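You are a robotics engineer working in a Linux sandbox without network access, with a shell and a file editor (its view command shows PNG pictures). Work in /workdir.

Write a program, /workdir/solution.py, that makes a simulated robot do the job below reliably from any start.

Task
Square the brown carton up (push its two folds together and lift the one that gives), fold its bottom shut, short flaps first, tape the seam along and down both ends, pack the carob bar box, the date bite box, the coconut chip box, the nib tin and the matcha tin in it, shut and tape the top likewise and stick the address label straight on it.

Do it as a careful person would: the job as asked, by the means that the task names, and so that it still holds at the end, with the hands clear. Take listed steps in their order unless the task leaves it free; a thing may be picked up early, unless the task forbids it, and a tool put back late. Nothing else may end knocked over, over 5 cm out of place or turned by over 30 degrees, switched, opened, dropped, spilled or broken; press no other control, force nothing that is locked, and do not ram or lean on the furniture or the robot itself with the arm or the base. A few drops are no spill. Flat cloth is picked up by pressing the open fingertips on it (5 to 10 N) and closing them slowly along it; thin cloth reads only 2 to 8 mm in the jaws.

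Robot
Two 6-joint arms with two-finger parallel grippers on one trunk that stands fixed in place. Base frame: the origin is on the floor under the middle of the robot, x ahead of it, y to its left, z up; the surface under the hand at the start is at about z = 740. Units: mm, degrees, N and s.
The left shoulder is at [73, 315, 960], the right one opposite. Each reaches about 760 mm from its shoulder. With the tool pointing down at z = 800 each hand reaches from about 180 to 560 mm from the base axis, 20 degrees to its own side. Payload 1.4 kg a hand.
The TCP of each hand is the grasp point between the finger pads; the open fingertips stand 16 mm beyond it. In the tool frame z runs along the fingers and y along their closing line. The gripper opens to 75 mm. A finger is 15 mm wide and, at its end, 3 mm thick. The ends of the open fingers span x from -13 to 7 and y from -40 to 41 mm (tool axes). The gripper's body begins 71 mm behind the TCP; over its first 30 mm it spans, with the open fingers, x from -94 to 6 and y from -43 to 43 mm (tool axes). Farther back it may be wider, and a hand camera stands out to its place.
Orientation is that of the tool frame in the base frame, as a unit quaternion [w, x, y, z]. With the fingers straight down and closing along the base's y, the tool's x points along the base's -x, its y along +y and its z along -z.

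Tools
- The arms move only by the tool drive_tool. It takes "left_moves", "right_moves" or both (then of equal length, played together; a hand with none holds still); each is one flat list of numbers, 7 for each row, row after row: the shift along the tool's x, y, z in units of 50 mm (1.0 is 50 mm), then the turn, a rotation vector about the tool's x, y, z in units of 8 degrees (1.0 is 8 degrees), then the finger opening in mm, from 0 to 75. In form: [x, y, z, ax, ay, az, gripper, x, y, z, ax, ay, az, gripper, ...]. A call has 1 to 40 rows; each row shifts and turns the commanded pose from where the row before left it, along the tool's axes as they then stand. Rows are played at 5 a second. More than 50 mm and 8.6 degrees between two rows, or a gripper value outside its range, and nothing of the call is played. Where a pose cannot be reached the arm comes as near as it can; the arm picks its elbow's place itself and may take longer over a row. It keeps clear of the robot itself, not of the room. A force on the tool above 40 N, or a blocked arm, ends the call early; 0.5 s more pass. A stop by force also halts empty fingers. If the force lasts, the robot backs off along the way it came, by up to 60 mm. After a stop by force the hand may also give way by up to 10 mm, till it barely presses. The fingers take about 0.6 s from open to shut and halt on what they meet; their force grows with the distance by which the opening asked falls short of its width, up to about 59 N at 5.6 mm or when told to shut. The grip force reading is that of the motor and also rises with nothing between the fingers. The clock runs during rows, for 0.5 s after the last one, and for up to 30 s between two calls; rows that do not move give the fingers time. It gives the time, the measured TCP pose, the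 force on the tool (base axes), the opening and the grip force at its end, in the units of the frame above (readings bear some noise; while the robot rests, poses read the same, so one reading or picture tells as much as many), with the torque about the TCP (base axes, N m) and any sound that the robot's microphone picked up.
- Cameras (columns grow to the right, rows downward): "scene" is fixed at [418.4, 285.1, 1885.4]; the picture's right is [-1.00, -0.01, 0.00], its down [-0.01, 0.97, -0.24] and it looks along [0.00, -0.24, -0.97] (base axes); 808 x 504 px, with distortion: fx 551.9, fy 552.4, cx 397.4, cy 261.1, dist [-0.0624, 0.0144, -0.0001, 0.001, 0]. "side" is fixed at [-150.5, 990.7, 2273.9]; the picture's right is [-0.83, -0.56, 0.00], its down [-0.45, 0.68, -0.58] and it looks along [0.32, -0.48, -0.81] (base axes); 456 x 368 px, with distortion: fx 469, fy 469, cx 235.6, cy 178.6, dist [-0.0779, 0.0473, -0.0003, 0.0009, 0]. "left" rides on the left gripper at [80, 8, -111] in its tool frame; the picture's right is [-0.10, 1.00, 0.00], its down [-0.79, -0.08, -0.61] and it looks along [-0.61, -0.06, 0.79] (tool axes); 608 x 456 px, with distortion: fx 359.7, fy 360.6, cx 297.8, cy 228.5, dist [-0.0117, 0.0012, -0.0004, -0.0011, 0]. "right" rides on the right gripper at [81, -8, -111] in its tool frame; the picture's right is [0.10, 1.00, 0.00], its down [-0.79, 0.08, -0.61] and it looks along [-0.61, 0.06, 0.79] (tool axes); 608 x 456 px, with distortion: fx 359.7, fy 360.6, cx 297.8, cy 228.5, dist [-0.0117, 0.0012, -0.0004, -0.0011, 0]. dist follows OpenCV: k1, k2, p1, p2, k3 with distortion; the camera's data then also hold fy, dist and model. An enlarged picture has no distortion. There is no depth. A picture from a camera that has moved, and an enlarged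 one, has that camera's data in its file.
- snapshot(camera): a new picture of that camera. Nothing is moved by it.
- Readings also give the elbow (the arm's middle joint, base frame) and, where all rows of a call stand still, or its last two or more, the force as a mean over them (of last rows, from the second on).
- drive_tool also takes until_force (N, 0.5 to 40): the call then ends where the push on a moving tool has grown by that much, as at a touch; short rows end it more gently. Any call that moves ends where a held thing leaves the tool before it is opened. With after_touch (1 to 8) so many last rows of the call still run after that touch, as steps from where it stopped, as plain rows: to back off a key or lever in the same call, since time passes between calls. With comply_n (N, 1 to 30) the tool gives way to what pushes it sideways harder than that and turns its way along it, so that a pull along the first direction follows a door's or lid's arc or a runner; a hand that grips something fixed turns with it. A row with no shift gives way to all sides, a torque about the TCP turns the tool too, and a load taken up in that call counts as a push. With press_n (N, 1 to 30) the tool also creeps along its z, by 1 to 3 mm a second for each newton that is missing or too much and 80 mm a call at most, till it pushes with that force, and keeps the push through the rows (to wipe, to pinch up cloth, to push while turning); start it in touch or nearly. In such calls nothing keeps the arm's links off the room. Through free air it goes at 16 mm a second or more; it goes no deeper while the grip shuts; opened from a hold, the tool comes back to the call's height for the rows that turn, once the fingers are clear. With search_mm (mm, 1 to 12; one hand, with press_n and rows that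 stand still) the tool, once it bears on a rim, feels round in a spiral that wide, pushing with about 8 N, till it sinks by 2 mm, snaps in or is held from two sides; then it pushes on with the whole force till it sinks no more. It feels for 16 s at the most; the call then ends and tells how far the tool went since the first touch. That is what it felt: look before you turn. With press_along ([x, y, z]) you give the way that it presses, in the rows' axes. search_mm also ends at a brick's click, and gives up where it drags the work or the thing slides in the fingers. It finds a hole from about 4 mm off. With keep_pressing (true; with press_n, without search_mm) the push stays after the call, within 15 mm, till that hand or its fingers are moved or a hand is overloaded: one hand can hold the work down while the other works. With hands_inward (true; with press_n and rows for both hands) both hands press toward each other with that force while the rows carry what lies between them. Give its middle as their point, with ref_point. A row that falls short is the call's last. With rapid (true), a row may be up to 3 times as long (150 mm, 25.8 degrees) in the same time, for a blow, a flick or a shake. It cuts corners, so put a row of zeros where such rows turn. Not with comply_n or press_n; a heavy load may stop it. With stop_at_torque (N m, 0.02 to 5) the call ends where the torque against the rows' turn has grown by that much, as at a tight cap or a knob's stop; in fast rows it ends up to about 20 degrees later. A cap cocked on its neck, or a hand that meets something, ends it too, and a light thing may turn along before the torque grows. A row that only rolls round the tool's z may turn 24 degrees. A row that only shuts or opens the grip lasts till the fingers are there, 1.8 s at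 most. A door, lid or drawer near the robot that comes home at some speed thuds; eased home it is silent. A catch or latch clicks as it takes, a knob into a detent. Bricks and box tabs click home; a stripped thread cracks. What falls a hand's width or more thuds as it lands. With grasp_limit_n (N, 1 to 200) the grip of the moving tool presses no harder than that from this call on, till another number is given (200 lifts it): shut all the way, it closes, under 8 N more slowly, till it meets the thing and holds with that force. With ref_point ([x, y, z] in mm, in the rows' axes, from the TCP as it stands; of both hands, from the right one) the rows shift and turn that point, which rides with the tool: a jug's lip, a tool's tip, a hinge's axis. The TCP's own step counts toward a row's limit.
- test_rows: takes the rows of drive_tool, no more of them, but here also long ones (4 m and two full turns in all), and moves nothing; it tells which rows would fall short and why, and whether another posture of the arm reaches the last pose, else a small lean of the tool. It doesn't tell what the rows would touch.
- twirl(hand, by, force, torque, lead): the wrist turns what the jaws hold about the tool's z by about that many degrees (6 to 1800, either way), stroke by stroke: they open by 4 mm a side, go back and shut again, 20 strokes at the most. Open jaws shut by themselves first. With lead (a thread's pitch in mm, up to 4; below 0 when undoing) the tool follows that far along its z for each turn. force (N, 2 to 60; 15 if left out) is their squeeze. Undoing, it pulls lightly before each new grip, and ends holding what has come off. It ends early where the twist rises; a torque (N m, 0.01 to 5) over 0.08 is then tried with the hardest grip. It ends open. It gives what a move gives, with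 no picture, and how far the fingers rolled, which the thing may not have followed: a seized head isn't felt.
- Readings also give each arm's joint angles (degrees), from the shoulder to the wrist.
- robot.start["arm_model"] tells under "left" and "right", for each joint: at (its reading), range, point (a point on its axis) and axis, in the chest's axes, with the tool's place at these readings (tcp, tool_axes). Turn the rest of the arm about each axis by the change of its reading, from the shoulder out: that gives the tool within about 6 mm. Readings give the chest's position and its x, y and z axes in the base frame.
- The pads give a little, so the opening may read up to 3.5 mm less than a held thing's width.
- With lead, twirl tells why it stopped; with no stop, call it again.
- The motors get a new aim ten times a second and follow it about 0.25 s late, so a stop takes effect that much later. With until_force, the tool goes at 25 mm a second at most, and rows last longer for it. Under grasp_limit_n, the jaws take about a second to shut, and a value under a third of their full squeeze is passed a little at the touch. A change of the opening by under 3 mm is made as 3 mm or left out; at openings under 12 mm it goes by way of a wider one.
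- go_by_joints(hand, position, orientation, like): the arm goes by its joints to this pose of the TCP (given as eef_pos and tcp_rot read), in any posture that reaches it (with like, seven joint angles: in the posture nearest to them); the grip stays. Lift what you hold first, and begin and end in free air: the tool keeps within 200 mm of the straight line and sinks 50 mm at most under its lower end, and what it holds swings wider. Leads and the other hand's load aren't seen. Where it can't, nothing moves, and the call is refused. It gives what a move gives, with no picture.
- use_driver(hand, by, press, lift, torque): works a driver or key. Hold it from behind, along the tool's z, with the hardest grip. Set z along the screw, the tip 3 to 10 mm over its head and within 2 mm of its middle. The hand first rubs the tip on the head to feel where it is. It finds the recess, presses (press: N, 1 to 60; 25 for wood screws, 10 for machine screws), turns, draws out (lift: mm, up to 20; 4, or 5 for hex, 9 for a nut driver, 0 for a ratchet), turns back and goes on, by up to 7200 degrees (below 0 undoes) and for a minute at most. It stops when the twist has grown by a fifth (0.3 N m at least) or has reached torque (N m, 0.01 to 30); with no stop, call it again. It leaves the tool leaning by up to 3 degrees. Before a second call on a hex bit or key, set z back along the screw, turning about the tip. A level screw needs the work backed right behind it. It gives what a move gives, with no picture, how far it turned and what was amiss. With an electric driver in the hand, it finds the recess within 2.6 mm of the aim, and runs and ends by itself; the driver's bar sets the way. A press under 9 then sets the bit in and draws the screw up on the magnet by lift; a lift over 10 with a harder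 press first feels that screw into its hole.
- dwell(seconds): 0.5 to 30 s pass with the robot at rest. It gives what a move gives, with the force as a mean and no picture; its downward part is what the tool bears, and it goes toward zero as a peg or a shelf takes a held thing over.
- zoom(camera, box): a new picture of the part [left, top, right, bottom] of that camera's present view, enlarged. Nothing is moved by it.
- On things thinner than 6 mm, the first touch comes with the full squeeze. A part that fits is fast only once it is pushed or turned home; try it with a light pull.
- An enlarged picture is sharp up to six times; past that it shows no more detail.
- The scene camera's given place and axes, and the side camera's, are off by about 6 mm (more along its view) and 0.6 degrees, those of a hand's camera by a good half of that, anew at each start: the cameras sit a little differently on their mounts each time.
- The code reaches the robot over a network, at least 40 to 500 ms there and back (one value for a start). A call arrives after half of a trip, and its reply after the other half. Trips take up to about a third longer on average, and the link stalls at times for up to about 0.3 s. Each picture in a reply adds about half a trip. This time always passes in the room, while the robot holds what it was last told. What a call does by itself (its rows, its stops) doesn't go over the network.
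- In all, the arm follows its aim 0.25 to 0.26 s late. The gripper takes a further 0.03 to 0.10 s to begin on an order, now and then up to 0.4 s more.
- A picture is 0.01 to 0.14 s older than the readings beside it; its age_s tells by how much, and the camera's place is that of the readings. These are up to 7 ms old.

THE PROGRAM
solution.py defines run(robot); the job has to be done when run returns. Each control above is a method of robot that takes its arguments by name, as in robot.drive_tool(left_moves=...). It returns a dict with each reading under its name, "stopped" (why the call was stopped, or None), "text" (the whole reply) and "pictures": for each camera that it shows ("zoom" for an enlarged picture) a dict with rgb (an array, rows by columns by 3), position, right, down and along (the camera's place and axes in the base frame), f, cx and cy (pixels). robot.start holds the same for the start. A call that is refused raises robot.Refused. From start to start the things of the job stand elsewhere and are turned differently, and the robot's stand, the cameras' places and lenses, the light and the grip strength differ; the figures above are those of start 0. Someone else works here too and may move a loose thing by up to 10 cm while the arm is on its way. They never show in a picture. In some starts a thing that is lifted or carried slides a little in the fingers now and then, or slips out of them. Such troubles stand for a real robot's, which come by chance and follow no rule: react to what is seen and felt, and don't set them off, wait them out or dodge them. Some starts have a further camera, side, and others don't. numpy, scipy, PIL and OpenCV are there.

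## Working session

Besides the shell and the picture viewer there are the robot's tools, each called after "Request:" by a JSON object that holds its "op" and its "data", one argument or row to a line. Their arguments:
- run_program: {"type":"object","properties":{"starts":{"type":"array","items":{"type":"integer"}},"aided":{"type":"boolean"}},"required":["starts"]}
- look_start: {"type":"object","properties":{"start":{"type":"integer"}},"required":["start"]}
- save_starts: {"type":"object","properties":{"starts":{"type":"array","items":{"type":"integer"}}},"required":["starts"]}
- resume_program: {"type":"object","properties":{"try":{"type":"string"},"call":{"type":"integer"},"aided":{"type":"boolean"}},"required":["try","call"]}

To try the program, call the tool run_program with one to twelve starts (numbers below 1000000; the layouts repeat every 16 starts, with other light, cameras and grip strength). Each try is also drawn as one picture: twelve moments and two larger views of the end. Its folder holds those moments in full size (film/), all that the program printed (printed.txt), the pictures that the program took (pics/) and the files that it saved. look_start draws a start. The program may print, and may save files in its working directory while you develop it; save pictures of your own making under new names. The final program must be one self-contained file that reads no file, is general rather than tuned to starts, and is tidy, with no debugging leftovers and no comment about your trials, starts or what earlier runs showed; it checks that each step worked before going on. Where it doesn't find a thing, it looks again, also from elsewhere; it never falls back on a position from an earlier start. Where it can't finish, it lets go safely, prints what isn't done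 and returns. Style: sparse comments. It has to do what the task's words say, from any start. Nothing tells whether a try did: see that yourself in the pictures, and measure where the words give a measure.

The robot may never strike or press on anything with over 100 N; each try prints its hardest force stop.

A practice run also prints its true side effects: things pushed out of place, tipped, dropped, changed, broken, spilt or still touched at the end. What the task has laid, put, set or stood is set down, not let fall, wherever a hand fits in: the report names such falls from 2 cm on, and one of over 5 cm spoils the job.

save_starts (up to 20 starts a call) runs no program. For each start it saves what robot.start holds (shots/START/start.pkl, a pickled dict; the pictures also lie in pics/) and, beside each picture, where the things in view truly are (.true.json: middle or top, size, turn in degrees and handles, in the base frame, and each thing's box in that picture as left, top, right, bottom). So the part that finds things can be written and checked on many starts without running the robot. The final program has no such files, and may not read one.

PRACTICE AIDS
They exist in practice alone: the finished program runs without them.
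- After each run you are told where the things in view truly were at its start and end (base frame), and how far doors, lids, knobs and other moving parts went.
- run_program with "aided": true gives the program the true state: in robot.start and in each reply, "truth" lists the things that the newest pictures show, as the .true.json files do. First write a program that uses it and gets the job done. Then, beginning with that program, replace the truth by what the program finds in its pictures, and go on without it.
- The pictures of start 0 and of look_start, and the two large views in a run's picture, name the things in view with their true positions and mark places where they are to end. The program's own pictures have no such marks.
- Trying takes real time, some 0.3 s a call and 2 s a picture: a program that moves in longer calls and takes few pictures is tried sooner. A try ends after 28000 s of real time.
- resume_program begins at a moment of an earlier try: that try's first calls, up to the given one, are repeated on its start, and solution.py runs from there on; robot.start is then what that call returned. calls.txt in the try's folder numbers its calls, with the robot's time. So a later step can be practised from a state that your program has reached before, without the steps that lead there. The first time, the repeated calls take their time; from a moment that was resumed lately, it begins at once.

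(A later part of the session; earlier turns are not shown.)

```bash
cd /workdir && cat src/a_geometry.py src/b_arms.py
```

```text
"""Squares up the brown carton, tapes its bottom, packs it, tapes its top and labels it."""
import re
from contextlib import suppress

import cv2
import numpy as np
from scipy import ndimage
from scipy.optimize import least_squares
from scipy.spatial.transform import Rotation

rad, deg = np.radians, np.degrees
TABLE = 740.0
UP = np.array([0.0, 0.0, 1.0])
DOWN = np.diag([-1.0, 1.0, -1.0])
SIDE = {"left": 1, "right": -1}
LOW = np.array([-148, -88, 17, -88, 2, -118.0])
HIGH = np.array([173, 118, 175, 88, 178, 118.0])
STIFFNESS = np.array([78, 80, 80, 28, 11, 10.0])  # N m per radian


class Trouble(Exception):
    """A step did not have its effect."""


def V(*a):
    return np.array(a, float)


def unit(v):
    return np.asarray(v, float) / np.linalg.norm(v)


def rx(a):
    c, s = np.cos(rad(a)), np.sin(rad(a))
    return np.array([[1, 0, 0], [0, c, -s], [0, s, c]])


def ry(a):
    c, s = np.cos(rad(a)), np.sin(rad(a))
    return np.array([[c, 0, s], [0, 1, 0], [-s, 0, c]])


def rz(a):
    c, s = np.cos(rad(a)), np.sin(rad(a))
    return np.array([[c, -s, 0], [s, c, 0], [0, 0, 1]])


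def rotvec(R):
    return deg(Rotation.from_matrix(R).as_rotvec())


def from_rotvec(v):
    return Rotation.from_rotvec(rad(v)).as_matrix()


def wrap(a, period=360.0):
    return (a + period / 2) % period - period / 2


def heading(v):
    return deg(np.arctan2(v[1], v[0]))


class Place:
    """A level frame on the table. A carton's seam runs along its y."""

    def __init__(self, x, y, yaw):
        self.origin, self.yaw, self.axes = V(x, y, TABLE), float(yaw), rz(yaw)

    def numbers(self):
        return V(*self.origin[:2], self.yaw)

    def at(self, x, y, z):
        return self.origin + self.axes @ V(x, y, z)

    def local(self, p):
        return (p - self.origin) @ self.axes

    def tip(self, x, y, z, attitude, grip=None):
        """Waypoint that puts the fingertips at a point of this frame."""
        R = self.axes @ attitude
        return self.at(x, y, z) - 16 * R[:, 2], R, grip

    def moved(self, x=0, y=0, yaw=0):
        return Place(*self.at(x, y, 0)[:2], self.yaw + yaw)

    def towards(self, other, k):
        return Place(*(self.origin + k * (other.origin - self.origin))[:2], self.yaw + k * (other.yaw - self.yaw))

    def near(self, other, mm, degrees):
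        return np.linalg.norm(self.origin - other.origin) < mm and abs(self.yaw - other.yaw) < degrees


def shoulder(hand):
    return V(60, 300 * SIDE[hand], 960)


def ik(hand, p, R):
    """Joint angles for a TCP pose and their least margin to a limit, in degrees."""
    s = SIDE[hand]
    w = p - R @ V(44, 0, 166.3) - shoulder(hand)
    yaw = heading(w)
    N = rz(-yaw) @ R @ DOWN
    lean = deg(np.arcsin(np.clip(-N[1, 2], -1, 1)))
    pitch = deg(np.arctan2(N[0, 2], N[2, 2]))
    roll = deg(np.arctan2(N[1, 0], N[1, 1]))
    r = np.hypot(w[0], w[1]) - 20 + 74 * np.sin(rad(pitch))
    h = w[2] + 74 * np.cos(rad(pitch))
    span = np.hypot(r, h)
    d = np.clip(span, 20, 516.2)
    q2 = deg(np.arctan2(r, h) - np.arccos((d * d + 264 ** 2 - 252.24 ** 2) / (2 * 264 * d)))
    q3 = deg(np.arccos((d * d - 264 ** 2 - 252.24 ** 2) / (2 * 264 * 252.24))) + 13.76
    q = V(-s * yaw, q2, q3, wrap(pitch + 180 - q2 - q3), 90 + s * lean, s * roll)
    return q, min(np.min(q - LOW), np.min(HIGH - q), (512 - span) / 1.5)


def links(hand, q):
    """Shoulder, elbow, wrist pitch, wrist centre, TCP and tool axes for joint angles."""
    s = SIDE[hand]
    Z = rz(-s * q[0])
    a = shoulder(hand) + Z @ V(20, 0, 0)
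    b = a + Z @ ry(q[1]) @ V(0, 0, 264)
    c = b + Z @ ry(q[1] + q[2] - 90) @ V(245, 0, 60)
    P = Z @ ry(q[1] + q[2] + q[3] - 180)
    w = c + P @ V(0, 0, -74)
    R = P @ rx(s * (q[4] - 90)) @ rz(s * q[5]) @ DOWN
    return a, b, c, w, w + R @ V(44, 0, 166.3), R


def jacobian(hand, q):
    """TCP shift (m) and turn for one radian of each joint."""
    p, R = links(hand, q)[4:]
    J = np.zeros((6, 6))
    for i in range(6):
        p1, R1 = links(hand, q + 0.01 * np.eye(6)[i])[4:]
        D = R1 @ R.T
        J[:, i] = np.r_[(p1 - p) / 1000, D[2, 1], D[0, 2], D[1, 0]] / rad(0.01)
    return J


def sag(hand, q):
    """Degrees by which the links give under their own weight, unseen by the readings."""
    a, b, c, w, p, R = links(hand, q)
    pitch, centre = rz(-SIDE[hand] * q[0])[:, 1], p + R @ V(-25, 0, -110)
    lean = SIDE[hand] * np.cross(pitch, (c - w) / 74)
    terms = ((pitch, centre - a + 1.5 * ((b + c) / 2 - a)), (pitch, centre - b + 0.75 * (c - b)), (pitch, centre - c), (lean, centre - w))
    torque = [0.0098 * (axis[1] * lever[0] - axis[0] * lever[1]) for axis, lever in terms]
    return V(0, *torque, 0) * V(0, 0.08, 0.05, 0.6, 1.3, 0)


class Build:
    """How an arm departs from its readings: joint zeros, the base's shift and turn, the camera's shift and turn."""
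    SPREAD = np.repeat([3, 3, 15, 2, 2.5, 0.3], 3)

    def __init__(self, hand, numbers=np.zeros(18)):
        self.hand, self.numbers, self.pivot = hand, numbers, shoulder(hand)
        self.zeros, self.shift, self.turn = numbers[:6], numbers[6:9], from_rotvec(numbers[9:12])
        self.camera_shift, self.camera_turn = numbers[12:15], from_rotvec(numbers[15:])

    def links(self, q):
        *points, R = links(self.hand, q + self.zeros + sag(self.hand, q))
        return *(self.pivot + self.shift + (points - self.pivot) @ self.turn.T), self.turn @ R

    def joints(self, p, R):
        q = ik(self.hand, self.pivot + (p - self.shift - self.pivot) @ self.turn, self.turn.T @ R)[0] - self.zeros
        return q - sag(self.hand, q)

    def camera(self, q, position, axes):
        """True place of the hand's camera from the place that is given."""
        (p0, R0), (p, R) = links(self.hand, q)[4:], self.links(q)[4:]
        return p + R @ ((position - p0) @ R0 + self.camera_shift), R @ R0.T @ axes @ self.camera_turn


def margin(hand, waypoints):
    return min(ik(hand, *w[:2])[1] for w in waypoints)


STAY = (None, None, None)
FREE = {"left": V(0, 0, 0), "right": V(0, 0, 0)}


def both(*pairs, hands=SIDE):
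    return {hand: [pair[hand] for pair in pairs] for hand in hands}


class Arms:
    """Drives the arms along waypoints (position, axes, opening), making up for their soft, sticky joints."""

    def __init__(self, robot):
        self.robot, self.now = robot, robot.start
        self.build = {h: Build(h) for h in SIDE}
        self.aim, self.sent = {h: self.pose(h) for h in SIDE}, {h: self.reading(h) for h in SIDE}
        self.grip = {h: float(np.clip(self.width(h), 0, 75)) for h in SIDE}
        self.sense, self.wrench, self.offset = ({h: np.zeros(6) for h in SIDE} for _ in range(3))
        self.sounds, self.rest = [], {h: (V(290, 350 * s, 1010), ry(-20) @ DOWN) for h, s in SIDE.items()}

    def call(self, control, **arguments):
        try:
            reply = getattr(self.robot, control)(**arguments)
        except self.robot.Refused as refusal:
            raise Trouble(f"{control} was refused: {refusal}")
        if "left_eef_pos" in reply:
            self.now = reply
        for line in re.findall(r"heard: (.*)", reply["text"]):
            self.sounds += re.findall(r"[a-z]+", line)
        return reply

    def reading(self, hand):
        w, x, y, z = self.now[hand + "_tcp_rot"]
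        return V(*self.now[hand + "_eef_pos"]), Rotation.from_quat([x, y, z, w]).as_matrix()

    def joints(self, hand):
        return ik(hand, *self.reading(hand))[0]

    def pose(self, hand):
        return self.build[hand].links(self.joints(hand))[4:]

    def tip(self, hand):
        p, R = self.pose(hand)
        return p + 16 * R[:, 2]

    def width(self, hand):
        return self.now[hand + "_gripper_width"]

    def dwell(self, seconds):
        self.call("dwell", seconds=seconds)

    def by_joints(self, hand, p, R):
        """Also makes sure that the robot's commanded pose is the one that later rows count from."""
        asked = links(hand, np.clip(self.build[hand].joints(p, R), LOW + 3, HIGH - 3))[4:]
        x, y, z, w = Rotation.from_matrix(asked[1]).as_quat().tolist()
        reply = self.call("go_by_joints", hand=hand, position=asked[0].tolist(), orientation=[w, x, y, z])
        for state in (self.sense, self.wrench, self.offset):
            state[hand] = np.zeros(6)
        self.aim[hand], self.sent[hand] = (self.pose(hand), self.reading(hand)) if reply["stopped"] else ((p, R), asked)
        if reply["stopped"]:
            raise Trouble(reply["stopped"])

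    def regain(self, hands):
        """Makes the commanded poses known again after a stop; hands that are too close together back off first."""
        for backed in (False, True):
            try:
                for h in hands:
                    self.by_joints(h, *self.pose(h))
                return
            except Trouble:
                if backed:
                    raise
                self.call("drive_tool", **{h + "_moves": [0, 0, -0.4, 0, 0, 0, self.grip[h]] * 5 for h in hands})

    def interpolate(self, paths, speed, spin, by_joints):
        poses, at, grip = [], dict(self.aim), dict(self.grip)
        for i in range(max(map(len, paths.values()))):
            goal, n = {}, 1
            for h, path in paths.items():
                p, R, opening = path[min(i, len(path) - 1)]
                goal[h] = (at[h][0] if p is None else p, at[h][1] if R is None else R)
                grip[h] = grip[h] if opening is None else opening
                way = np.linalg.norm(goal[h][0] - at[h][0]) / speed
                n = max(n, int(np.ceil(max(way, np.linalg.norm(rotvec(at[h][1].T @ goal[h][1])) / spin) - 1e-6)))
            for k in np.arange(1, n + 1) / n:
                step = {}
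                for h, (p, R) in goal.items():
                    p0, R0 = at[h]
                    if by_joints:
                        arch = V(0, -min(1, 7 * k, 7 * (1 - k)) * min(6, np.linalg.norm(p - p0) / 40), 0, 0, 0, 0)
                        step[h] = (*links(h, (1 - k) * ik(h, p0, R0)[0] + k * ik(h, p, R)[0] + arch)[4:], grip[h])
                    else:
                        step[h] = (p0 + k * (p - p0), R0 @ from_rotvec(k * rotvec(R0.T @ R)), grip[h])
                poses.append(step)
            at.update(goal)
        return poses

    def command(self, hand, q, sense, wrench):
        """The pose to ask for so that the arm stands at q and pushes with the wrench."""
        reach = np.linalg.norm((links(hand, q)[3] - shoulder(hand))[:2])
        friction = V(0.27, 0.95 + 0.003 * (reach - 330), 0.87, 0.72, 0.6, 0.55)
        give = deg(jacobian(hand, q).T @ wrench / STIFFNESS) if wrench.any() else 0
        return links(hand, np.clip(q + give + friction * sense + self.offset[hand], LOW + 3, HIGH - 3))[4:]

    def move(self, left=None, right=None, speed=30, spin=6, hold=2, push=None, ramp=3, by_joints=False, again=True, **options):
        """Speed and spin are per row; push gives each hand a force or wrench, reached over ramp rows and kept."""
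        paths = {h: path for h, path in (("left", left), ("right", right)) if path}
        push = push or {}
        paths.update({h: [STAY] for h in push if h not in paths})
        poses = self.interpolate(paths, speed, spin, by_joints)
        poses += poses[-1:] * hold
        for h in paths:
            if margin(h, [poses[-1][h]]) < -25:
                raise Trouble(f"the {h} hand cannot reach there")
        before, sent, rows = dict(self.wrench), dict(self.sent), []
        self.wrench.update({h: np.r_[w, np.zeros(6)][:6] for h, w in push.items()})
        joints, wanted = {h: self.build[h].joints(*self.aim[h]) for h in paths}, {h: self.wrench[h] for h in paths}
        for i, step in enumerate(poses):
            goal, n, k = {}, 1, min(1, (i + 1) / min(ramp, len(poses)))
            for h in paths:
                q = self.build[h].joints(*step[h][:2])
                self.sense[h], joints[h] = np.clip(self.sense[h] + (q - joints[h]) / 0.12, -1, 1), q
                p, R = goal[h] = self.command(h, q, self.sense[h], (1 - k) * before[h] + k * self.wrench[h])
                n = max(n, int(np.linalg.norm(p - sent[h][0]) / 49) + 1,
                        int(np.linalg.norm(rotvec(sent[h][1].T @ R)) / 8.4) + 1)
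            for rest in range(n, 0, -1):
                row = {"step": i}
                for h, (p, R) in goal.items():
                    shift, turn = (p - sent[h][0]) / rest, rotvec(sent[h][1].T @ R) / rest
                    row[h] = np.round(np.r_[sent[h][1].T @ shift / 50, turn / 8, step[h][2]], 7).tolist()
                    sent[h] = (sent[h][0] + shift, sent[h][1] @ from_rotvec(turn))
                rows.append(row)
        for i in range(0, len(rows), 40):
            part = rows[i:i + 40]
            reply = self.call("drive_tool", **{h + "_moves": sum((row[h] for row in part), []) for h in paths}, **options)
            self.grip.update({h: part[-1][h][6] for h in paths})
            stop = reply["stopped"]
            short = [float(x) for pair in re.findall(r"short by ([\d.]+) mm and ([\d.]+)", reply["text"]) for x in pair]
            if stop or short:
                self.regain(paths)
                if stop or max(short) > 22:
                    raise Trouble(stop or "a pose was out of reach")
                if again:
                    rest = both(*poses[part[-1]["step"]:], hands=paths)
                    self.move(**rest, speed=speed, spin=spin, push=wanted, again=False, **options)
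                return
        self.sent = sent
        self.aim.update({h: poses[-1][h][:2] for h in paths})

    def go(self, hand, *waypoints, push=None, **options):
        self.move(**{hand: list(waypoints) or [STAY]}, push=None if push is None else {hand: push}, **options)

    def shift(self, hand, by, **options):
        self.go(hand, (self.aim[hand][0] + by, None, None), **options)

    def fingers(self, hand, opening, hold=3, **options):
        self.go(hand, (None, None, opening), hold=hold, **options)

    def trim(self, hand, held=(), gain=0.7, lever=V(0, 0, 0)):
        """Offsets the joints against the pose error, except in the directions in which the lever's end is held."""
        (p, R), (p0, R0) = self.pose(hand), self.aim[hand]
        error = np.r_[(p0 - p) / 1000, rad(rotvec(R0 @ R.T))]
        for normal in held:
            error[:3] -= normal * (normal @ (error[:3] + np.cross(error[3:], lever / 1000)))
        change = deg(np.linalg.solve(jacobian(hand, ik(hand, p0, R0)[0]), error))
        self.offset[hand] = np.clip(self.offset[hand] + gain * change, -8, 8)

    def settle(self, *hands, times=1):
        for _ in range(times):
            for h in hands:
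                self.trim(h)
            self.move(**{h: [STAY] for h in hands}, hold=1)

    def untrim(self, *hands):
        for h in hands or SIDE:
            self.offset[h] = np.zeros(6)

    def park(self, *hands):
        """Takes hands that are in free air out of the cameras' way."""
        self.untrim(*hands)
        hands = hands or tuple(SIDE)
        self.move(**{h: [(*self.rest[h], None)] for h in hands},
                  speed=40, spin=8, hold=0, by_joints=True, push={h: FREE[h] for h in hands})
        for h in hands:
            self.by_joints(h, *self.aim[h])
```

```bash
cd /workdir && cat src/c2_eyes.py
```

```text
TALL, SHORT = 179.0, 106.0  # height of the shut end, bottom up and bottom down
BOARD, FEEDER = 8, 75
# Width, length and height of the goods, and their hues
GOODS = {"carob bar box": ((50, 120, 32), -90), "date bite box": ((48, 95, 36), 14), "coconut chip box": ((45, 90, 36), 132),
         "nib tin": ((54, 54, 38), -36), "matcha tin": ((54, 54, 38), 72)}
RED = -38
GUN = Pattern([drum(37, 8.5, 36, [57]), block((-152, -23), (-28.5, -6.5), (22, 52))])
GUN_BOARD = Pattern([block((-165, 165), (-85, 85), [BOARD])], border=10)
TRAY = Pattern([block((-150, 150), (-95, 95), [BOARD])], border=10)  # the board under the goods
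SLOTS = Pattern([block((51 * s, 122 * s), (-3, 3), [12]) for s in (1, -1)])


def good_pattern(name):
    w, l, h = GOODS[name][0]
    zs = (BOARD + 4, BOARD + h)
    if w == l:
        return Pattern([drum(0, 0, w / 2, zs)], [drum(0, 0, 0.41 * w, zs[1:])])
    return Pattern([block((-w / 2, w / 2), (-l / 2, l / 2), zs)], [block((-0.3 * w, 0.3 * w), (-0.43 * l, 0.43 * l), zs[1:])])


def see_good(view, name, guess, radius, hand):
    """Of the two ways round, the one is given that suits the hand's wrist."""
    (w, l, _), hue = GOODS[name]
    least = 0.8 * view.wood if 0 < hue < 30 else 0.15
    place, score = good_pattern(name).find(view, view.hue(hue, least), guess, radius, 0 if w == l else 90 if radius > 60 else 25)
    square = heading(place.origin - shoulder(hand)) + 90
    yaw = square if w == l else square + wrap(place.yaw - square + 12, 180) - 12 if radius > 60 else place.yaw
    return Place(*place.origin[:2], yaw), score


def see_gun(view, guess, radius):
    place, score = GUN.find(view, view.hue(RED, 0.3), guess, radius, 180 if radius > 200 else 35)
    return Place(*place.origin[:2], wrap(place.yaw)), score


def see_label(view, guess, radius, height=FEEDER):
    """The label's x points from its overhanging end to the feeder."""
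    light = cv2.morphologyEx(view.colour[..., 0], cv2.MORPH_CLOSE, np.ones((int(4 * view.scale(guess.origin)) | 1,) * 2))
    level = np.median(light[view.brown]) if view.brown.any() else np.median(light)
    white = np.clip((light - level + 0.5) / 0.6, 0, 1) * np.clip((0.8 * view.wood - np.abs(view.colour[..., 1])) / 0.12, 0, 1)
    pattern = Pattern([block((-57, 57), (-38, 38), [height])], border=12)
    place, score = pattern.find(view, white.astype(np.float32), guess, radius, 90 if radius > 60 else 20)
    away = heading(place.origin - shoulder("right"))
    return Place(*place.origin[:2], wrap(place.yaw - away, 180) + away), score


def fit_flat(view, guess, radius, degrees, scaled=False):
    """Place of the flat carton, how well it shows, and by what share it looks too large."""
    def model(n):
        return guess.at(n[0], n[1], 0) + FLAT_ENDS * (1 + n[3] / 100) @ rz(guess.yaw + n[2]).T

    scale, n = view.scale(guess.origin), np.zeros(4)
    coarse = Match(view, model, FLAT_WIDTHS, n, int(scale * (1.5 * radius + 5 * degrees)) + 8)
    n = coarse.best(grid((radius, 2), (radius, 2), (degrees, 0.7), (0, 1)), 2 * scale)
    for sigmas in ((4, 3, 3, 2), (2, 1.5, 1.5)):
        n = n + Match(view, model, FLAT_WIDTHS, n, 12).refine(V(20, 20, 5, 2 if scaled else 0.01), n * V(0, 0, 0, 1), sigmas)
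    return guess.moved(*n[:3]), Match(view, model, FLAT_WIDTHS, n, 6).score(), n[3] / 100


def find_flat(view, guess, radius):
    light, size = view.colour[..., 0], int(12 * view.scale(guess.origin)) | 1
    dark = cv2.morphologyEx(light, cv2.MORPH_BLACKHAT, np.ones((size, size)))
    among_card = cv2.blur(view.brown.astype(np.float32), (3 * size, 3 * size)) > 0.6
    slots = SLOTS.find(view, np.clip(dark / 0.8, 0, 1) * among_card, guess, radius, 90)[0]
    place, score, _ = max((fit_flat(view, slots.moved(yaw=turn).moved(y=40), 10, 2) for turn in (0, 180)), key=lambda fit: fit[1])
    return Place(*place.origin[:2], wrap(place.yaw)), score


def outline(face):
    return [(a, b, 0) for a, b in zip(face, np.roll(face, -1, 0))]


def standing(top, shear, angles):
    """Faces and lines of the standing carton; the flaps are the far and near long ones, then the left and right short ones."""
    faces, lines = [], []
    for (out, half, wide, hinge), angle in zip(((V(1, 0, 0), 77, 107, 2), (V(-1, 0, 0), 77, 107, 2),
                                               (V(0, 1, 0), 112, 72, 5.7), (V(0, -1, 0), 112, 72, 5.7)), angles):
        across, foot, edge = np.cross(UP, out), out * (half + 1), out * half + UP * (top - hinge)
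        tip = edge + 75 * (np.cos(rad(angle)) * UP - np.sin(rad(angle)) * out)
        wall = V(*[foot + s * (wide + 6) * across + z * UP for s, z in ((-1, top - hinge), (-1, 0), (1, 0), (1, top - hinge))])
        flap = V(edge - wide * across, tip - wide * across, tip + wide * across, edge + wide * across)
        faces += [wall, flap]
        lines += outline(wall)[1:] + outline(flap)[:3]
    skew = V((1, np.sin(rad(shear)), 0), (0, 1, 0), (0, 0, 1))
    ends, widths = pieces(lines)
    return V(*faces) @ skew, ends @ skew, widths


def shut(top, shear):
    """Faces and lines of the carton with its upper end shut."""
    ring = V((78, 113, 0), (-78, 113, 0), (-78, -113, 0), (78, -113, 0)) @ V((1, np.sin(rad(shear)), 0), (0, 1, 0), (0, 0, 1))
    lid = ring + (top - 1) * UP
    walls = [V(a, b, b + (top - 1) * UP, a + (top - 1) * UP) for a, b in zip(ring, np.roll(ring, -1, 0))]
    return V(lid, *walls), *pieces([line for wall in walls for line in outline(wall)[:3]])


def lying(angle):
    """Faces and lines of the opened carton that lies on a long wall."""
    rise = 150 * V(0, -np.cos(rad(angle)), np.sin(rad(angle))) + 3.5 * UP
    ring, x = [V(0, 111, 0), V(0, -111, 0), V(0, -111, 0) + rise, V(0, 111, 0) + rise], V(1, 0, 0)
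    faces = V(*[(a - 124 * x, a + 124 * x, b + 124 * x, b - 124 * x) for a, b in zip(ring, np.roll(ring, -1, 0))])
    lines = []
    for s in (1, -1):
        lines += [(rise + a, rise + b, width) for a, b, width in (
            (V(126 * s, -107, 0), V(126 * s, 107, 0), 0), (V(50.7 * s, -107, 0), V(50.7 * s, 107, 0), 3),
            (V(-50, 111 * s, 0), V(50, 111 * s, 0), 0), (V(51, 107 * s, 0), V(126, 107 * s, 0), 0),
            (V(-51, 107 * s, 0), V(-126, 107 * s, 0), 0))]
        lines += [(V(-124, 112 * s, 1), V(124, 112 * s, 1), 0), (V(126 * s, -107, 2), V(126 * s, 107, 2), 0)]
        lines += [(V(122 * s, y, 3), V(122 * s, y, -6) + rise, 0) for y in (111, -111)]
    return faces, *pieces(lines)


def unhidden(eye, points, faces):
    ray = eye - points
    ray /= np.linalg.norm(ray, axis=1)[:, None]
    shown = np.ones(len(points), bool)
    for corner, u, _, v in faces:
        normal = np.cross(u - corner, v - corner)
        distance = (corner - points) @ normal / (ray @ normal + 1e-9)
        hit = (points + distance[:, None] * ray - corner) @ np.linalg.pinv(V(u - corner, v - corner))
        shown &= ~((distance > 8) & np.all((hit > 0) & (hit < 1), 1))
    return shown


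class Solid:
    """Fits a carton to a view. Its numbers are x, y and yaw from the guess, then those of its shape."""

    def __init__(self, view, shape, guess, numbers):
        self.view, self.shape, self.guess, self.start = view, shape, guess, np.r_[0, 0, 0, numbers].astype(float)
        self.n, self.scale = self.start.copy(), view.scale(guess.origin + 100 * UP)

    def placed(self, n):
        place = self.guess.moved(*n[:3])
        faces, ends, widths = self.shape(*n[3:])
        return place.origin + faces @ place.axes.T, place.origin + ends @ place.axes.T, widths

    def match(self, n, mm):
        faces, ends, widths = self.placed(n)
        shown = unhidden(self.view.position, ends.mean(1), faces)
        return Match(self.view, lambda m: self.placed(m)[1], widths, n, int(mm * self.scale) + 4, shown)

    def locate(self, radius, degrees):
        changes = grid((radius, 3), (radius, 3), (degrees, 1.5))
        changes = np.c_[changes, np.zeros((len(changes), len(self.n) - 3))]
        self.n += self.match(self.n, 1.5 * radius + 2.5 * degrees).best(changes, 3 * self.scale)

    def scan(self, i, values):
        """Tries the values for one number, with a slight liking for the expected one."""
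        def worth(value):
            match = self.match(np.where(np.arange(len(self.n)) == i, value, self.n), 3)
            moving = np.abs(match.slope[:, i]) > 0
            share = (match.strength[moving].max(1).sum() + 2) / (match.seen[moving].max(1).sum() + 3)
            return share - min(0.09, 0.003 * abs(value - self.start[i]))

        self.n[i] = max(values, key=worth)

    def refine(self, spread):
        for sigmas in ((3, 2.5, 2), (2, 1.5, 1.5)):
            self.n += self.match(self.n, 8).refine(np.r_[8, 8, 3, spread], 0 * self.n, V(*sigmas) * self.scale)
        return self.guess.moved(*self.n[:3]), self.match(self.n, 3).score()


def fit_tube(view, guess, radius):
    solid = Solid(view, lying, guess, [90])
    solid.locate(radius, 15)
    place, score = solid.refine([4])
    return (place, solid.n[3]), score


def fit_box(view, guess, radius, top, likely):
    """Begins with the likely flaps, and with other shapes and turns only if they fit badly."""
    flaps = likely[0]
    least = np.where(np.min(likely, 0) > V(180, 180, 45, 45), 42, -18)  # a short flap that has been folded stays so
    shapes = [[0, *angles] for angles in likely] + [[-7, *flaps], [7, *flaps], [0, *flaps[:2], 0, 0], [0, 0, 0, 55, 55], [-20, 0, 0, 0, 0]]
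    turns = (0, 36, -36, 72, -72)
    starts = [(0, shape) for shape in shapes] if radius < 100 else [(a, shape) for shape in shapes[:2] for a in turns]
    fits = []
    for turn, shape in starts:
        solid = Solid(view, lambda shear, *angles: standing(top, shear, angles), guess.moved(yaw=turn), shape)
        solid.locate(radius, 18)
        for stage in range(3):
            for i in range(4, 8) if stage else ():
                solid.scan(i, np.arange(least[i - 4], 91, 6))
            solid.refine([3, 3, 3, 3, 3])
            solid.locate(6, 3)
            place, score = solid.refine([3, 4, 4, 4, 4])
            surprise = np.minimum(np.abs(solid.n[4:] - flaps), 40).sum()
            fits.append(((place, solid.n[3], solid.n[4:].copy()), score - 0.0005 * surprise))
        if max(score for _, score in fits) > 0.845:
            break
    return max(fits, key=lambda fit: fit[1])


def fit_shut(view, guess, radius, top):
    fits = []
    for shear in (0, -4, 4):
        solid = Solid(view, lambda shear: shut(top, shear), guess, [shear])
        solid.locate(radius, 18)
        fits.append(solid.refine([2]))
    return max(fits, key=lambda fit: fit[1])


def tape_share(view, box, top):
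    """Along what share of the seam tape shows: a band that is unlike the card beside it, and no dark gap."""
    spots = V(*[[box.at(x, y, top) for x in (-55, -48, -8, -4, 0, 4, 8, 48, 55)] for y in range(-96, 97, 4)])
    pixels = view.project(spots)
    colour, seen = view.sample(view.colour, pixels), view.sample(view.open, pixels).min(1) > 0.5
    change = colour[:, 2:7] - np.median(colour[:, [0, 1, 7, 8]], axis=1)[:, None]
    taped = (np.linalg.norm(change.mean(1) * V(0.6, 1, 1), axis=1) > 0.045) & (change[..., 0].min(1) > -0.4)
    taped &= np.abs(colour[:, 1, 0] - colour[:, 7, 0]) < 0.2
    return taped[seen].sum() / max(seen.sum(), 25)


def sight_flat(view, flat):
    """Finds the flat carton in a hand's picture; gives its points, and the picture's lines that they lie on."""
    ends = flat.origin + FLAT_ENDS @ flat.axes.T

    def model(n):
        return view.position + ((ends - view.position) @ view.axes - n[3:]) @ from_rotvec(n[:3]) @ view.axes.T

    n, still = np.zeros(6), (0, 1)
    n += Match(view, model, FLAT_WIDTHS, n, 90).best(grid((11, 0.5), (11, 0.5), (9, 1), still, still, still), 3)
    n += Match(view, model, FLAT_WIDTHS, n, 30).best(grid((1.5, 0.3), (1.5, 0.3), (2, 0.5), still, still, (24, 4)), 2)
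    rough = np.r_[n[:3], 0, 0, 0]
    for sigmas in ((6, 5, 4, 4, 3), (4, 3, 2.5, 2, 2), (2, 2, 1.5, 1.5)):
        n += Match(view, model, FLAT_WIDTHS, n, 16).refine(V(3, 3, 3, 15, 15, 15), n - rough, sigmas)
    match = Match(view, model, FLAT_WIDTHS, n, 8)
    offset, trust = match.targets(np.zeros(6), 1.5)
    if match.score() > 0.52 and trust.sum() > 15:
        return ends.mean(1), match.middle + offset[:, None] * match.normal, match.normal * np.sqrt(trust)[:, None]


def fit_build(hand, sightings):
    """The arm's build that explains the sightings (joints, view, points, pixels, normals); drops those that stay far off."""
    def errors(numbers):
        build = Build(hand, numbers)
        for q, view, points, pixels, normals in sightings:
            view.position, view.axes = build.camera(q, *view.given)
            yield np.sum((view.project(points) - pixels) * normals, 1)

    while len(sightings) >= 4:
        fit = least_squares(lambda x: np.concatenate([*errors(x), 3 * x / Build.SPREAD]), np.zeros(18), loss="soft_l1",
                            f_scale=1.5, x_scale=Build.SPREAD, max_nfev=30)
        misfit = [np.linalg.norm(error) / np.linalg.norm(sighting[4]) for error, sighting in zip(errors(fit.x), sightings)]
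        if max(misfit) < 2.5:
            return Build(hand, fit.x)
        del sightings[np.argmax(misfit)]
    return Build(hand)


def vantages(hand, target, count):
    """Postures, as different as can be, in which the hand's camera looks at the target."""
    rng, found = np.random.default_rng(0), []
    for yaw, pitch, lean, roll, distance in rng.uniform((-135, -15, -30, -60, 240), (135, 40, 30, 60, 340), (1500, 5)):
        R = rz(yaw) @ ry(-pitch) @ rx(lean) @ DOWN @ rz(roll)
        p = target - R @ (V(80, 8 * SIDE[hand], -111) + distance * V(-0.39, 0, 0.92))
        q, room = ik(hand, p, R)
        if room > 12 and 865 < p[2] < 970 and 230 < p[0] < 510 and -130 < p[1] * SIDE[hand] < 330 and links(hand, q)[3][2] > 950:
            found.append((p, R, q * V(2, 1, 1, 1, 1, 0.6)))
    chosen = found[:1]
    while len(chosen) < min(count, len(found)):
        chosen.append(max(found, key=lambda a: min(np.linalg.norm(a[2] - b[2]) for b in chosen)))
    return [(p, R, 75) for p, R, q in sorted(chosen, key=lambda a: a[2][5])]


def rim(xs, ys):
    corners = V((xs[0], ys[0]), (xs[1], ys[0]), (xs[1], ys[1]), (xs[0], ys[1]))
    return np.vstack([np.linspace(a, b, 16, endpoint=False) for a, b, _ in outline(corners)])


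FLAT_RIM = rim((-125, 125), (-183, 183))


class Room:
    """The bare table, from a view in which the carton still lies flat."""
    CENTRE, HALF, STEP = V(450, -100, TABLE + 3), 700, 3

    def __init__(self, view, flat):
        brown, known = view.plan(view.brown.astype(np.float32), self.CENTRE, self.HALF, self.STEP)
        bare = ((brown > 0.5) & (known > 0.5)).astype(np.uint8)
        carton = cv2.fillConvexPoly(np.zeros_like(bare), cv2.convexHull(self.cells(flat.origin + FLAT_ENDS[:, 0] @ flat.axes.T)), 1)
        carton = cv2.dilate(carton, np.ones((3, 3)))
        parts = ndimage.label(cv2.morphologyEx(bare | carton, cv2.MORPH_OPEN, np.ones((4, 4))))[0]
        bare = parts == parts[tuple(self.cells(flat.origin)[::-1])]
        wood = cv2.morphologyEx((bare & (carton == 0)).astype(np.uint8), cv2.MORPH_OPEN, np.ones((4, 4)))
        table = cv2.fillConvexPoly(np.zeros_like(carton), cv2.convexHull(cv2.findNonZero(wood)), 1)
        self.inland = (ndimage.distance_transform_edt(table) - ndimage.distance_transform_edt(1 - table)) * self.STEP
        self.beyond = ndimage.binary_opening((table == 0) & (known > 0.5), np.ones((6, 6)))
        taken = ndimage.binary_opening(~bare & (self.inland > 12) & (known > 0.5), np.ones((5, 5)))
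        self.space = (ndimage.distance_transform_edt(~taken) - ndimage.distance_transform_edt(taken)) * self.STEP

    def cells(self, points):
        n = self.HALF // self.STEP
        return np.clip(np.round((points[..., :2] - self.CENTRE[:2]) / self.STEP) + n, 0, 2 * n).astype(np.int32)

    def least(self, chart, places, points):
        """Least value of the chart under the points, for each place (x, y, yaw)."""
        x, y, yaw = np.moveaxis(places[..., None], -2, 0)
        spots = x + 1j * y + np.exp(1j * rad(yaw)) * (points @ [1, 1j])
        cells = self.cells(np.stack([spots.real, spots.imag], -1))
        return chart[cells[..., 1], cells[..., 0]].min(-1)

    def off_edge(self, point, mm):
        """False if the table is seen to end within so many millimetres to the right of a point; a wall may stand there."""
        return not self.beyond[tuple(self.cells(point - V(0, mm, 0))[::-1])]

    def slack(self, middles):
        """By how many millimetres the flat carton, with its middle at these places, lies well enough to be squared."""
        yaw = middles[..., 2]
        x, y = middles[..., 0] - 75 * np.sin(rad(yaw)), middles[..., 1] + 75 * np.cos(rad(yaw))
        return np.min([self.least(self.space, middles, FLAT_RIM) - 2, self.least(self.space, middles, rim((-12, 12), (-204, 204))) - 5,
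                       self.least(self.inland, middles, rim((-60, 60), (-215, 215))),
                       x - 358, 450 - x, y + 125, 100 - y, (492 + 1.9 * yaw - x - 0.9 * y) / 1.3,
                       3 * (yaw + 10 - np.maximum(y - 30, 0) / 8), 3 * (20 - yaw)], 0)

    def next_slide(self, middle):
        """End of the next straight slide on the way to a good place; None if there is no way."""
        here = middle.numbers()
        ticks = [np.arange(low, high, step) + (at - low) % step for low, high, step, at in
                 zip((250, -330, -130), (560, 110, 130), (8, 8, 4), here)]
        places = np.stack(np.meshgrid(*ticks, indexing="ij"), -1)
        slack = np.stack([self.slack(part) for part in places])
        clearance = np.stack([self.least(self.space, part, FLAT_RIM) for part in places])
        overhang = np.stack([np.maximum(50 - self.least(self.inland, part, np.zeros((1, 2))), 0) for part in places])
        toll, cost = 1 + np.maximum(10 - clearance, 0) ** 2 / 12 + overhang, 3 * np.maximum(18 - slack, 0) + 1e4 * (slack < 0)
        for _ in range(70):
            cost = np.minimum(cost, ndimage.minimum_filter(cost, 3, mode="nearest") + toll)
        at, steps = np.array([np.argmin(np.abs(t - v)) for t, v in zip(ticks, here)]), grid(*[(1, 1)] * 3)
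        if cost[tuple(at)] > 1e4:
            return None
        path = []
        while not path or cost[path[-1]] < 3 * max(18 - slack[path[-1]], 0) + 1e4 * (slack[path[-1]] < 0):
            near = np.clip(at + steps, 0, V(*cost.shape) - 1).astype(int)
            at = near[np.argmin(cost[tuple(near.T)] + 0.01 * np.abs(steps).sum(1))]
            path.append(tuple(at))
        if min(clearance[cell] for cell in path) < min(clearance[path[0]], 0) - 5:
            return None
        for i, end in reversed(list(enumerate(path))):
            allowed = min(8, *(clearance[cell] for cell in path[:i + 1])) - 3
            line = np.linspace(here, places[end], 12)[1:]
            if i < 2 or (abs(line[-1, 2] - here[2]) <= 40 and self.least(self.space, line, FLAT_RIM).min() >= allowed):
                return Place(*places[end])

    def nearest(self, wish, points):
        """The place near the wished one at which the points have room."""
        places = wish.numbers() + grid((45, 3), (60, 3), (0, 1))
        shortfall = np.maximum(22 - self.least(self.space, places, points), 0)
        return Place(*places[np.argmin(4 * shortfall + np.linalg.norm(places - wish.numbers(), axis=1))])


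class Eyes:
    def __init__(self, arms):
        self.arms = arms
        pictures = arms.robot.start.get("pictures", {})
        self.fixed = {name: View(pictures[name]) for name in ("scene", "side") if name in pictures}
        self.shift, self.missed = {name: np.zeros(3) for name in self.fixed}, None

    def look(self, camera, around=None, radius=0):
        arms, box = self.arms, None
        if around is not None:
            whole = self.fixed[camera]
            centre, half = whole.project(around - self.shift[camera]), radius * whole.scale(around)
            half = np.minimum(half * whole.size / whole.size[1], whole.size / 2)
            centre = np.clip(centre, half, whole.size - half)
            box = [int(v) for v in (*(centre - half), *(centre + half))]
        reply = arms.call("zoom", camera=camera, box=box) if box else arms.call("snapshot", camera=camera)
        view = View(reply["pictures"]["zoom" if box else camera])
        if camera in SIDE:
            view.position, view.axes = arms.build[camera].camera(arms.joints(camera), *view.given)
        else:
            view.position = view.position + self.shift[camera]
        for h in SIDE:
            view.cover(arms.build[h].links(arms.joints(h)), arms.width(h), own=h == camera)
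        return view

    def from_hand(self, target):
        """A view of the target from the nearer hand, held high."""
        hand = "left" if target[1] > 0 else "right"
        way = target - shoulder(hand)
        p = shoulder(hand) + rz(heading(way)) @ V(300, 0, 70)
        pitch = deg(np.arctan2(np.hypot(*way[:2]) - 230, 1130 - target[2])) - 24
        self.arms.go(hand, (p, rz(heading(way)) @ ry(-np.clip(pitch, 0, 40)) @ DOWN, None), by_joints=True, hold=4)
        view = self.look(hand)
        self.arms.park(hand)
        return view

    def seek(self, what, see, around, size, radius, least):
        """Looks for a thing near where it should be, then farther afield and from elsewhere."""
        wide = max(radius, 130)
        for camera, r in (("scene", radius), *((camera, wide) for camera in self.fixed), (None, wide)):
            view = self.look(camera, around, size + r) if camera else self.from_hand(around)
            found, score = see(view, r)
            self.arms.job.saw(what, camera, view, found, score, least)
            if score > least:
                return found
        raise Trouble(f"the {what} was not found")

    def below(self, hand, see, guess, least):
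        """Where a hand that is about to take a thing sees it. Missed twice in one place, it is only hard to see from there."""
        view = self.look(hand)
        found, score = see(view, guess, 45)
        self.arms.job.saw("below", hand, view, found, score, least, guess)
        if score > least:
            return found
        missed, self.missed = self.missed, guess
        if missed and missed.near(guess, 15, 360):
            return guess
        raise Trouble("it is not where it was")

    def clear_the_view(self):
        """Chooses resting places from which the arms hide little of the table."""
        eye = self.fixed["scene"].position
        table = block(np.linspace(220, 640, 8), np.linspace(-570, 420, 16), (TABLE + 30,))
        points = np.vstack([table, block(np.linspace(270, 560, 6), np.linspace(-170, 150, 6), (TABLE + 250,))])
        rays = (points - eye) / np.linalg.norm(points - eye, axis=1)[:, None]
        for h, s in SIDE.items():
            def hidden(pose):
                centres, radii = zip(*spheres(links(h, ik(h, *pose)[0])))
                return (np.linalg.norm(np.cross((centres - eye)[:, None], rays), axis=2) < V(*radii)[:, None] + 15).any(0).sum()

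            places = [(a, shoulder(h) + rz(s * a) @ V(r, 0, 60)) for r in (235, 195, 160) for a in (12, 30, 50, 70)]
            poses = [(p, rz(s * a) @ ry(-15) @ DOWN) for a, p in places if p[1] > -445]
            self.arms.rest[h] = min(poses, key=hidden)

    def flat(self, guess, radius=30):
        return self.seek("flat carton", lambda view, r: find_flat(view, guess.moved(y=-40), r), guess.at(0, -75, 10), 190, radius, 0.58)

    def first_flat(self):
        """Finds the carton; its size tells how far off the cameras are, and the scene camera sets the frame for all."""
        flat = self.flat(self.flat(Place(420, -20, 0), 330))
        for camera in self.fixed:
            view = self.look(camera, flat.at(0, -75, 10), 230)
            seen, score, excess = fit_flat(view, flat, 45, 2, scaled=True)
            if score > 0.58:
                self.shift[camera] += excess * (seen.origin - view.position) + flat.origin - seen.origin
        return flat

    def calibrate(self, hand, flat):
        """Learns the arm's build from what its camera sees of the flat carton."""
        arms, shots = self.arms, []
        for pose in vantages(hand, np.maximum(flat.at(0, -75, 10), V(290, -400, 0)), 10):
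            arms.go(hand, pose, by_joints=True, speed=45, spin=8, hold=3)
            shots.append((arms.joints(hand), self.look(hand)))
        arms.park(hand)
        for _ in range(2):
            for q, view in shots:
                view.position, view.axes = arms.build[hand].camera(q, *view.given)
            sightings = [(q, view, *lines) for q, view in shots if (lines := sight_flat(view, flat))]
            arms.build[hand] = fit_build(hand, sightings)
            self.arms.job.note("build", hand, len(sightings), arms.build[hand].numbers)
        arms.by_joints(hand, *arms.rest[hand])
        return len(sightings) >= 6

    def tube(self, guess):
        return self.seek("opened carton", lambda view, r: fit_tube(view, guess, r), guess.at(0, 0, 90), 160, 45, 0.6)

    def box(self, guess, top, likely):
        """Place of the standing carton, how far it is out of square, and the angles of its flaps."""
        return self.seek("carton", lambda view, r: fit_box(view, guess, r, top, likely), guess.at(0, 0, 0.7 * top), 145, 42, 0.74)

    def taped(self, guess, top):
        """Place of the shut carton, or None if no tape shows along its seam."""
        def see(view, radius):
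            box, score = fit_shut(view, guess, radius, top)
            return (box, tape_share(view, box, top)), score

        box, share = self.seek("shut carton", see, guess.at(0, 0, 0.7 * top), 145, 42, 0.68)
        return box if share > 0.8 else None

    def gun(self, guess, radius=40):
        try:
            return self.seek("tape gun", lambda view, r: see_gun(view, guess, r), guess.at(0, 0, 50), 150, radius, 0.55)
        except Trouble:
            if radius > 200:
                raise
            return self.gun(self.gun(guess, 330))

    def board(self, pattern, guess, radius=60):
        return self.seek("grey board", lambda view, r: pattern.find(view, 1 - view.brown.astype(np.float32), guess, r, 20),
                         guess.at(0, 0, BOARD), 170, radius, 0.55)

    def good(self, name, guess, hand, radius=70):
        return self.seek(name, lambda view, r: see_good(view, name, guess, r, hand), guess.at(0, 0, 40), 60, radius, 0.5)

    def label(self, guess, radius=70, height=FEEDER):
        return self.seek("address label", lambda view, r: see_label(view, guess, r, height), guess.at(0, 0, height), 70, radius, 0.6)

    def label_gone(self, place):
        view = self.look("scene", place.at(0, 0, FEEDER), 110)
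        found, score = see_label(view, place, 20)
        self.arms.job.saw("address label", "scene", view, found, score, 0.5)
        return score < 0.5
```

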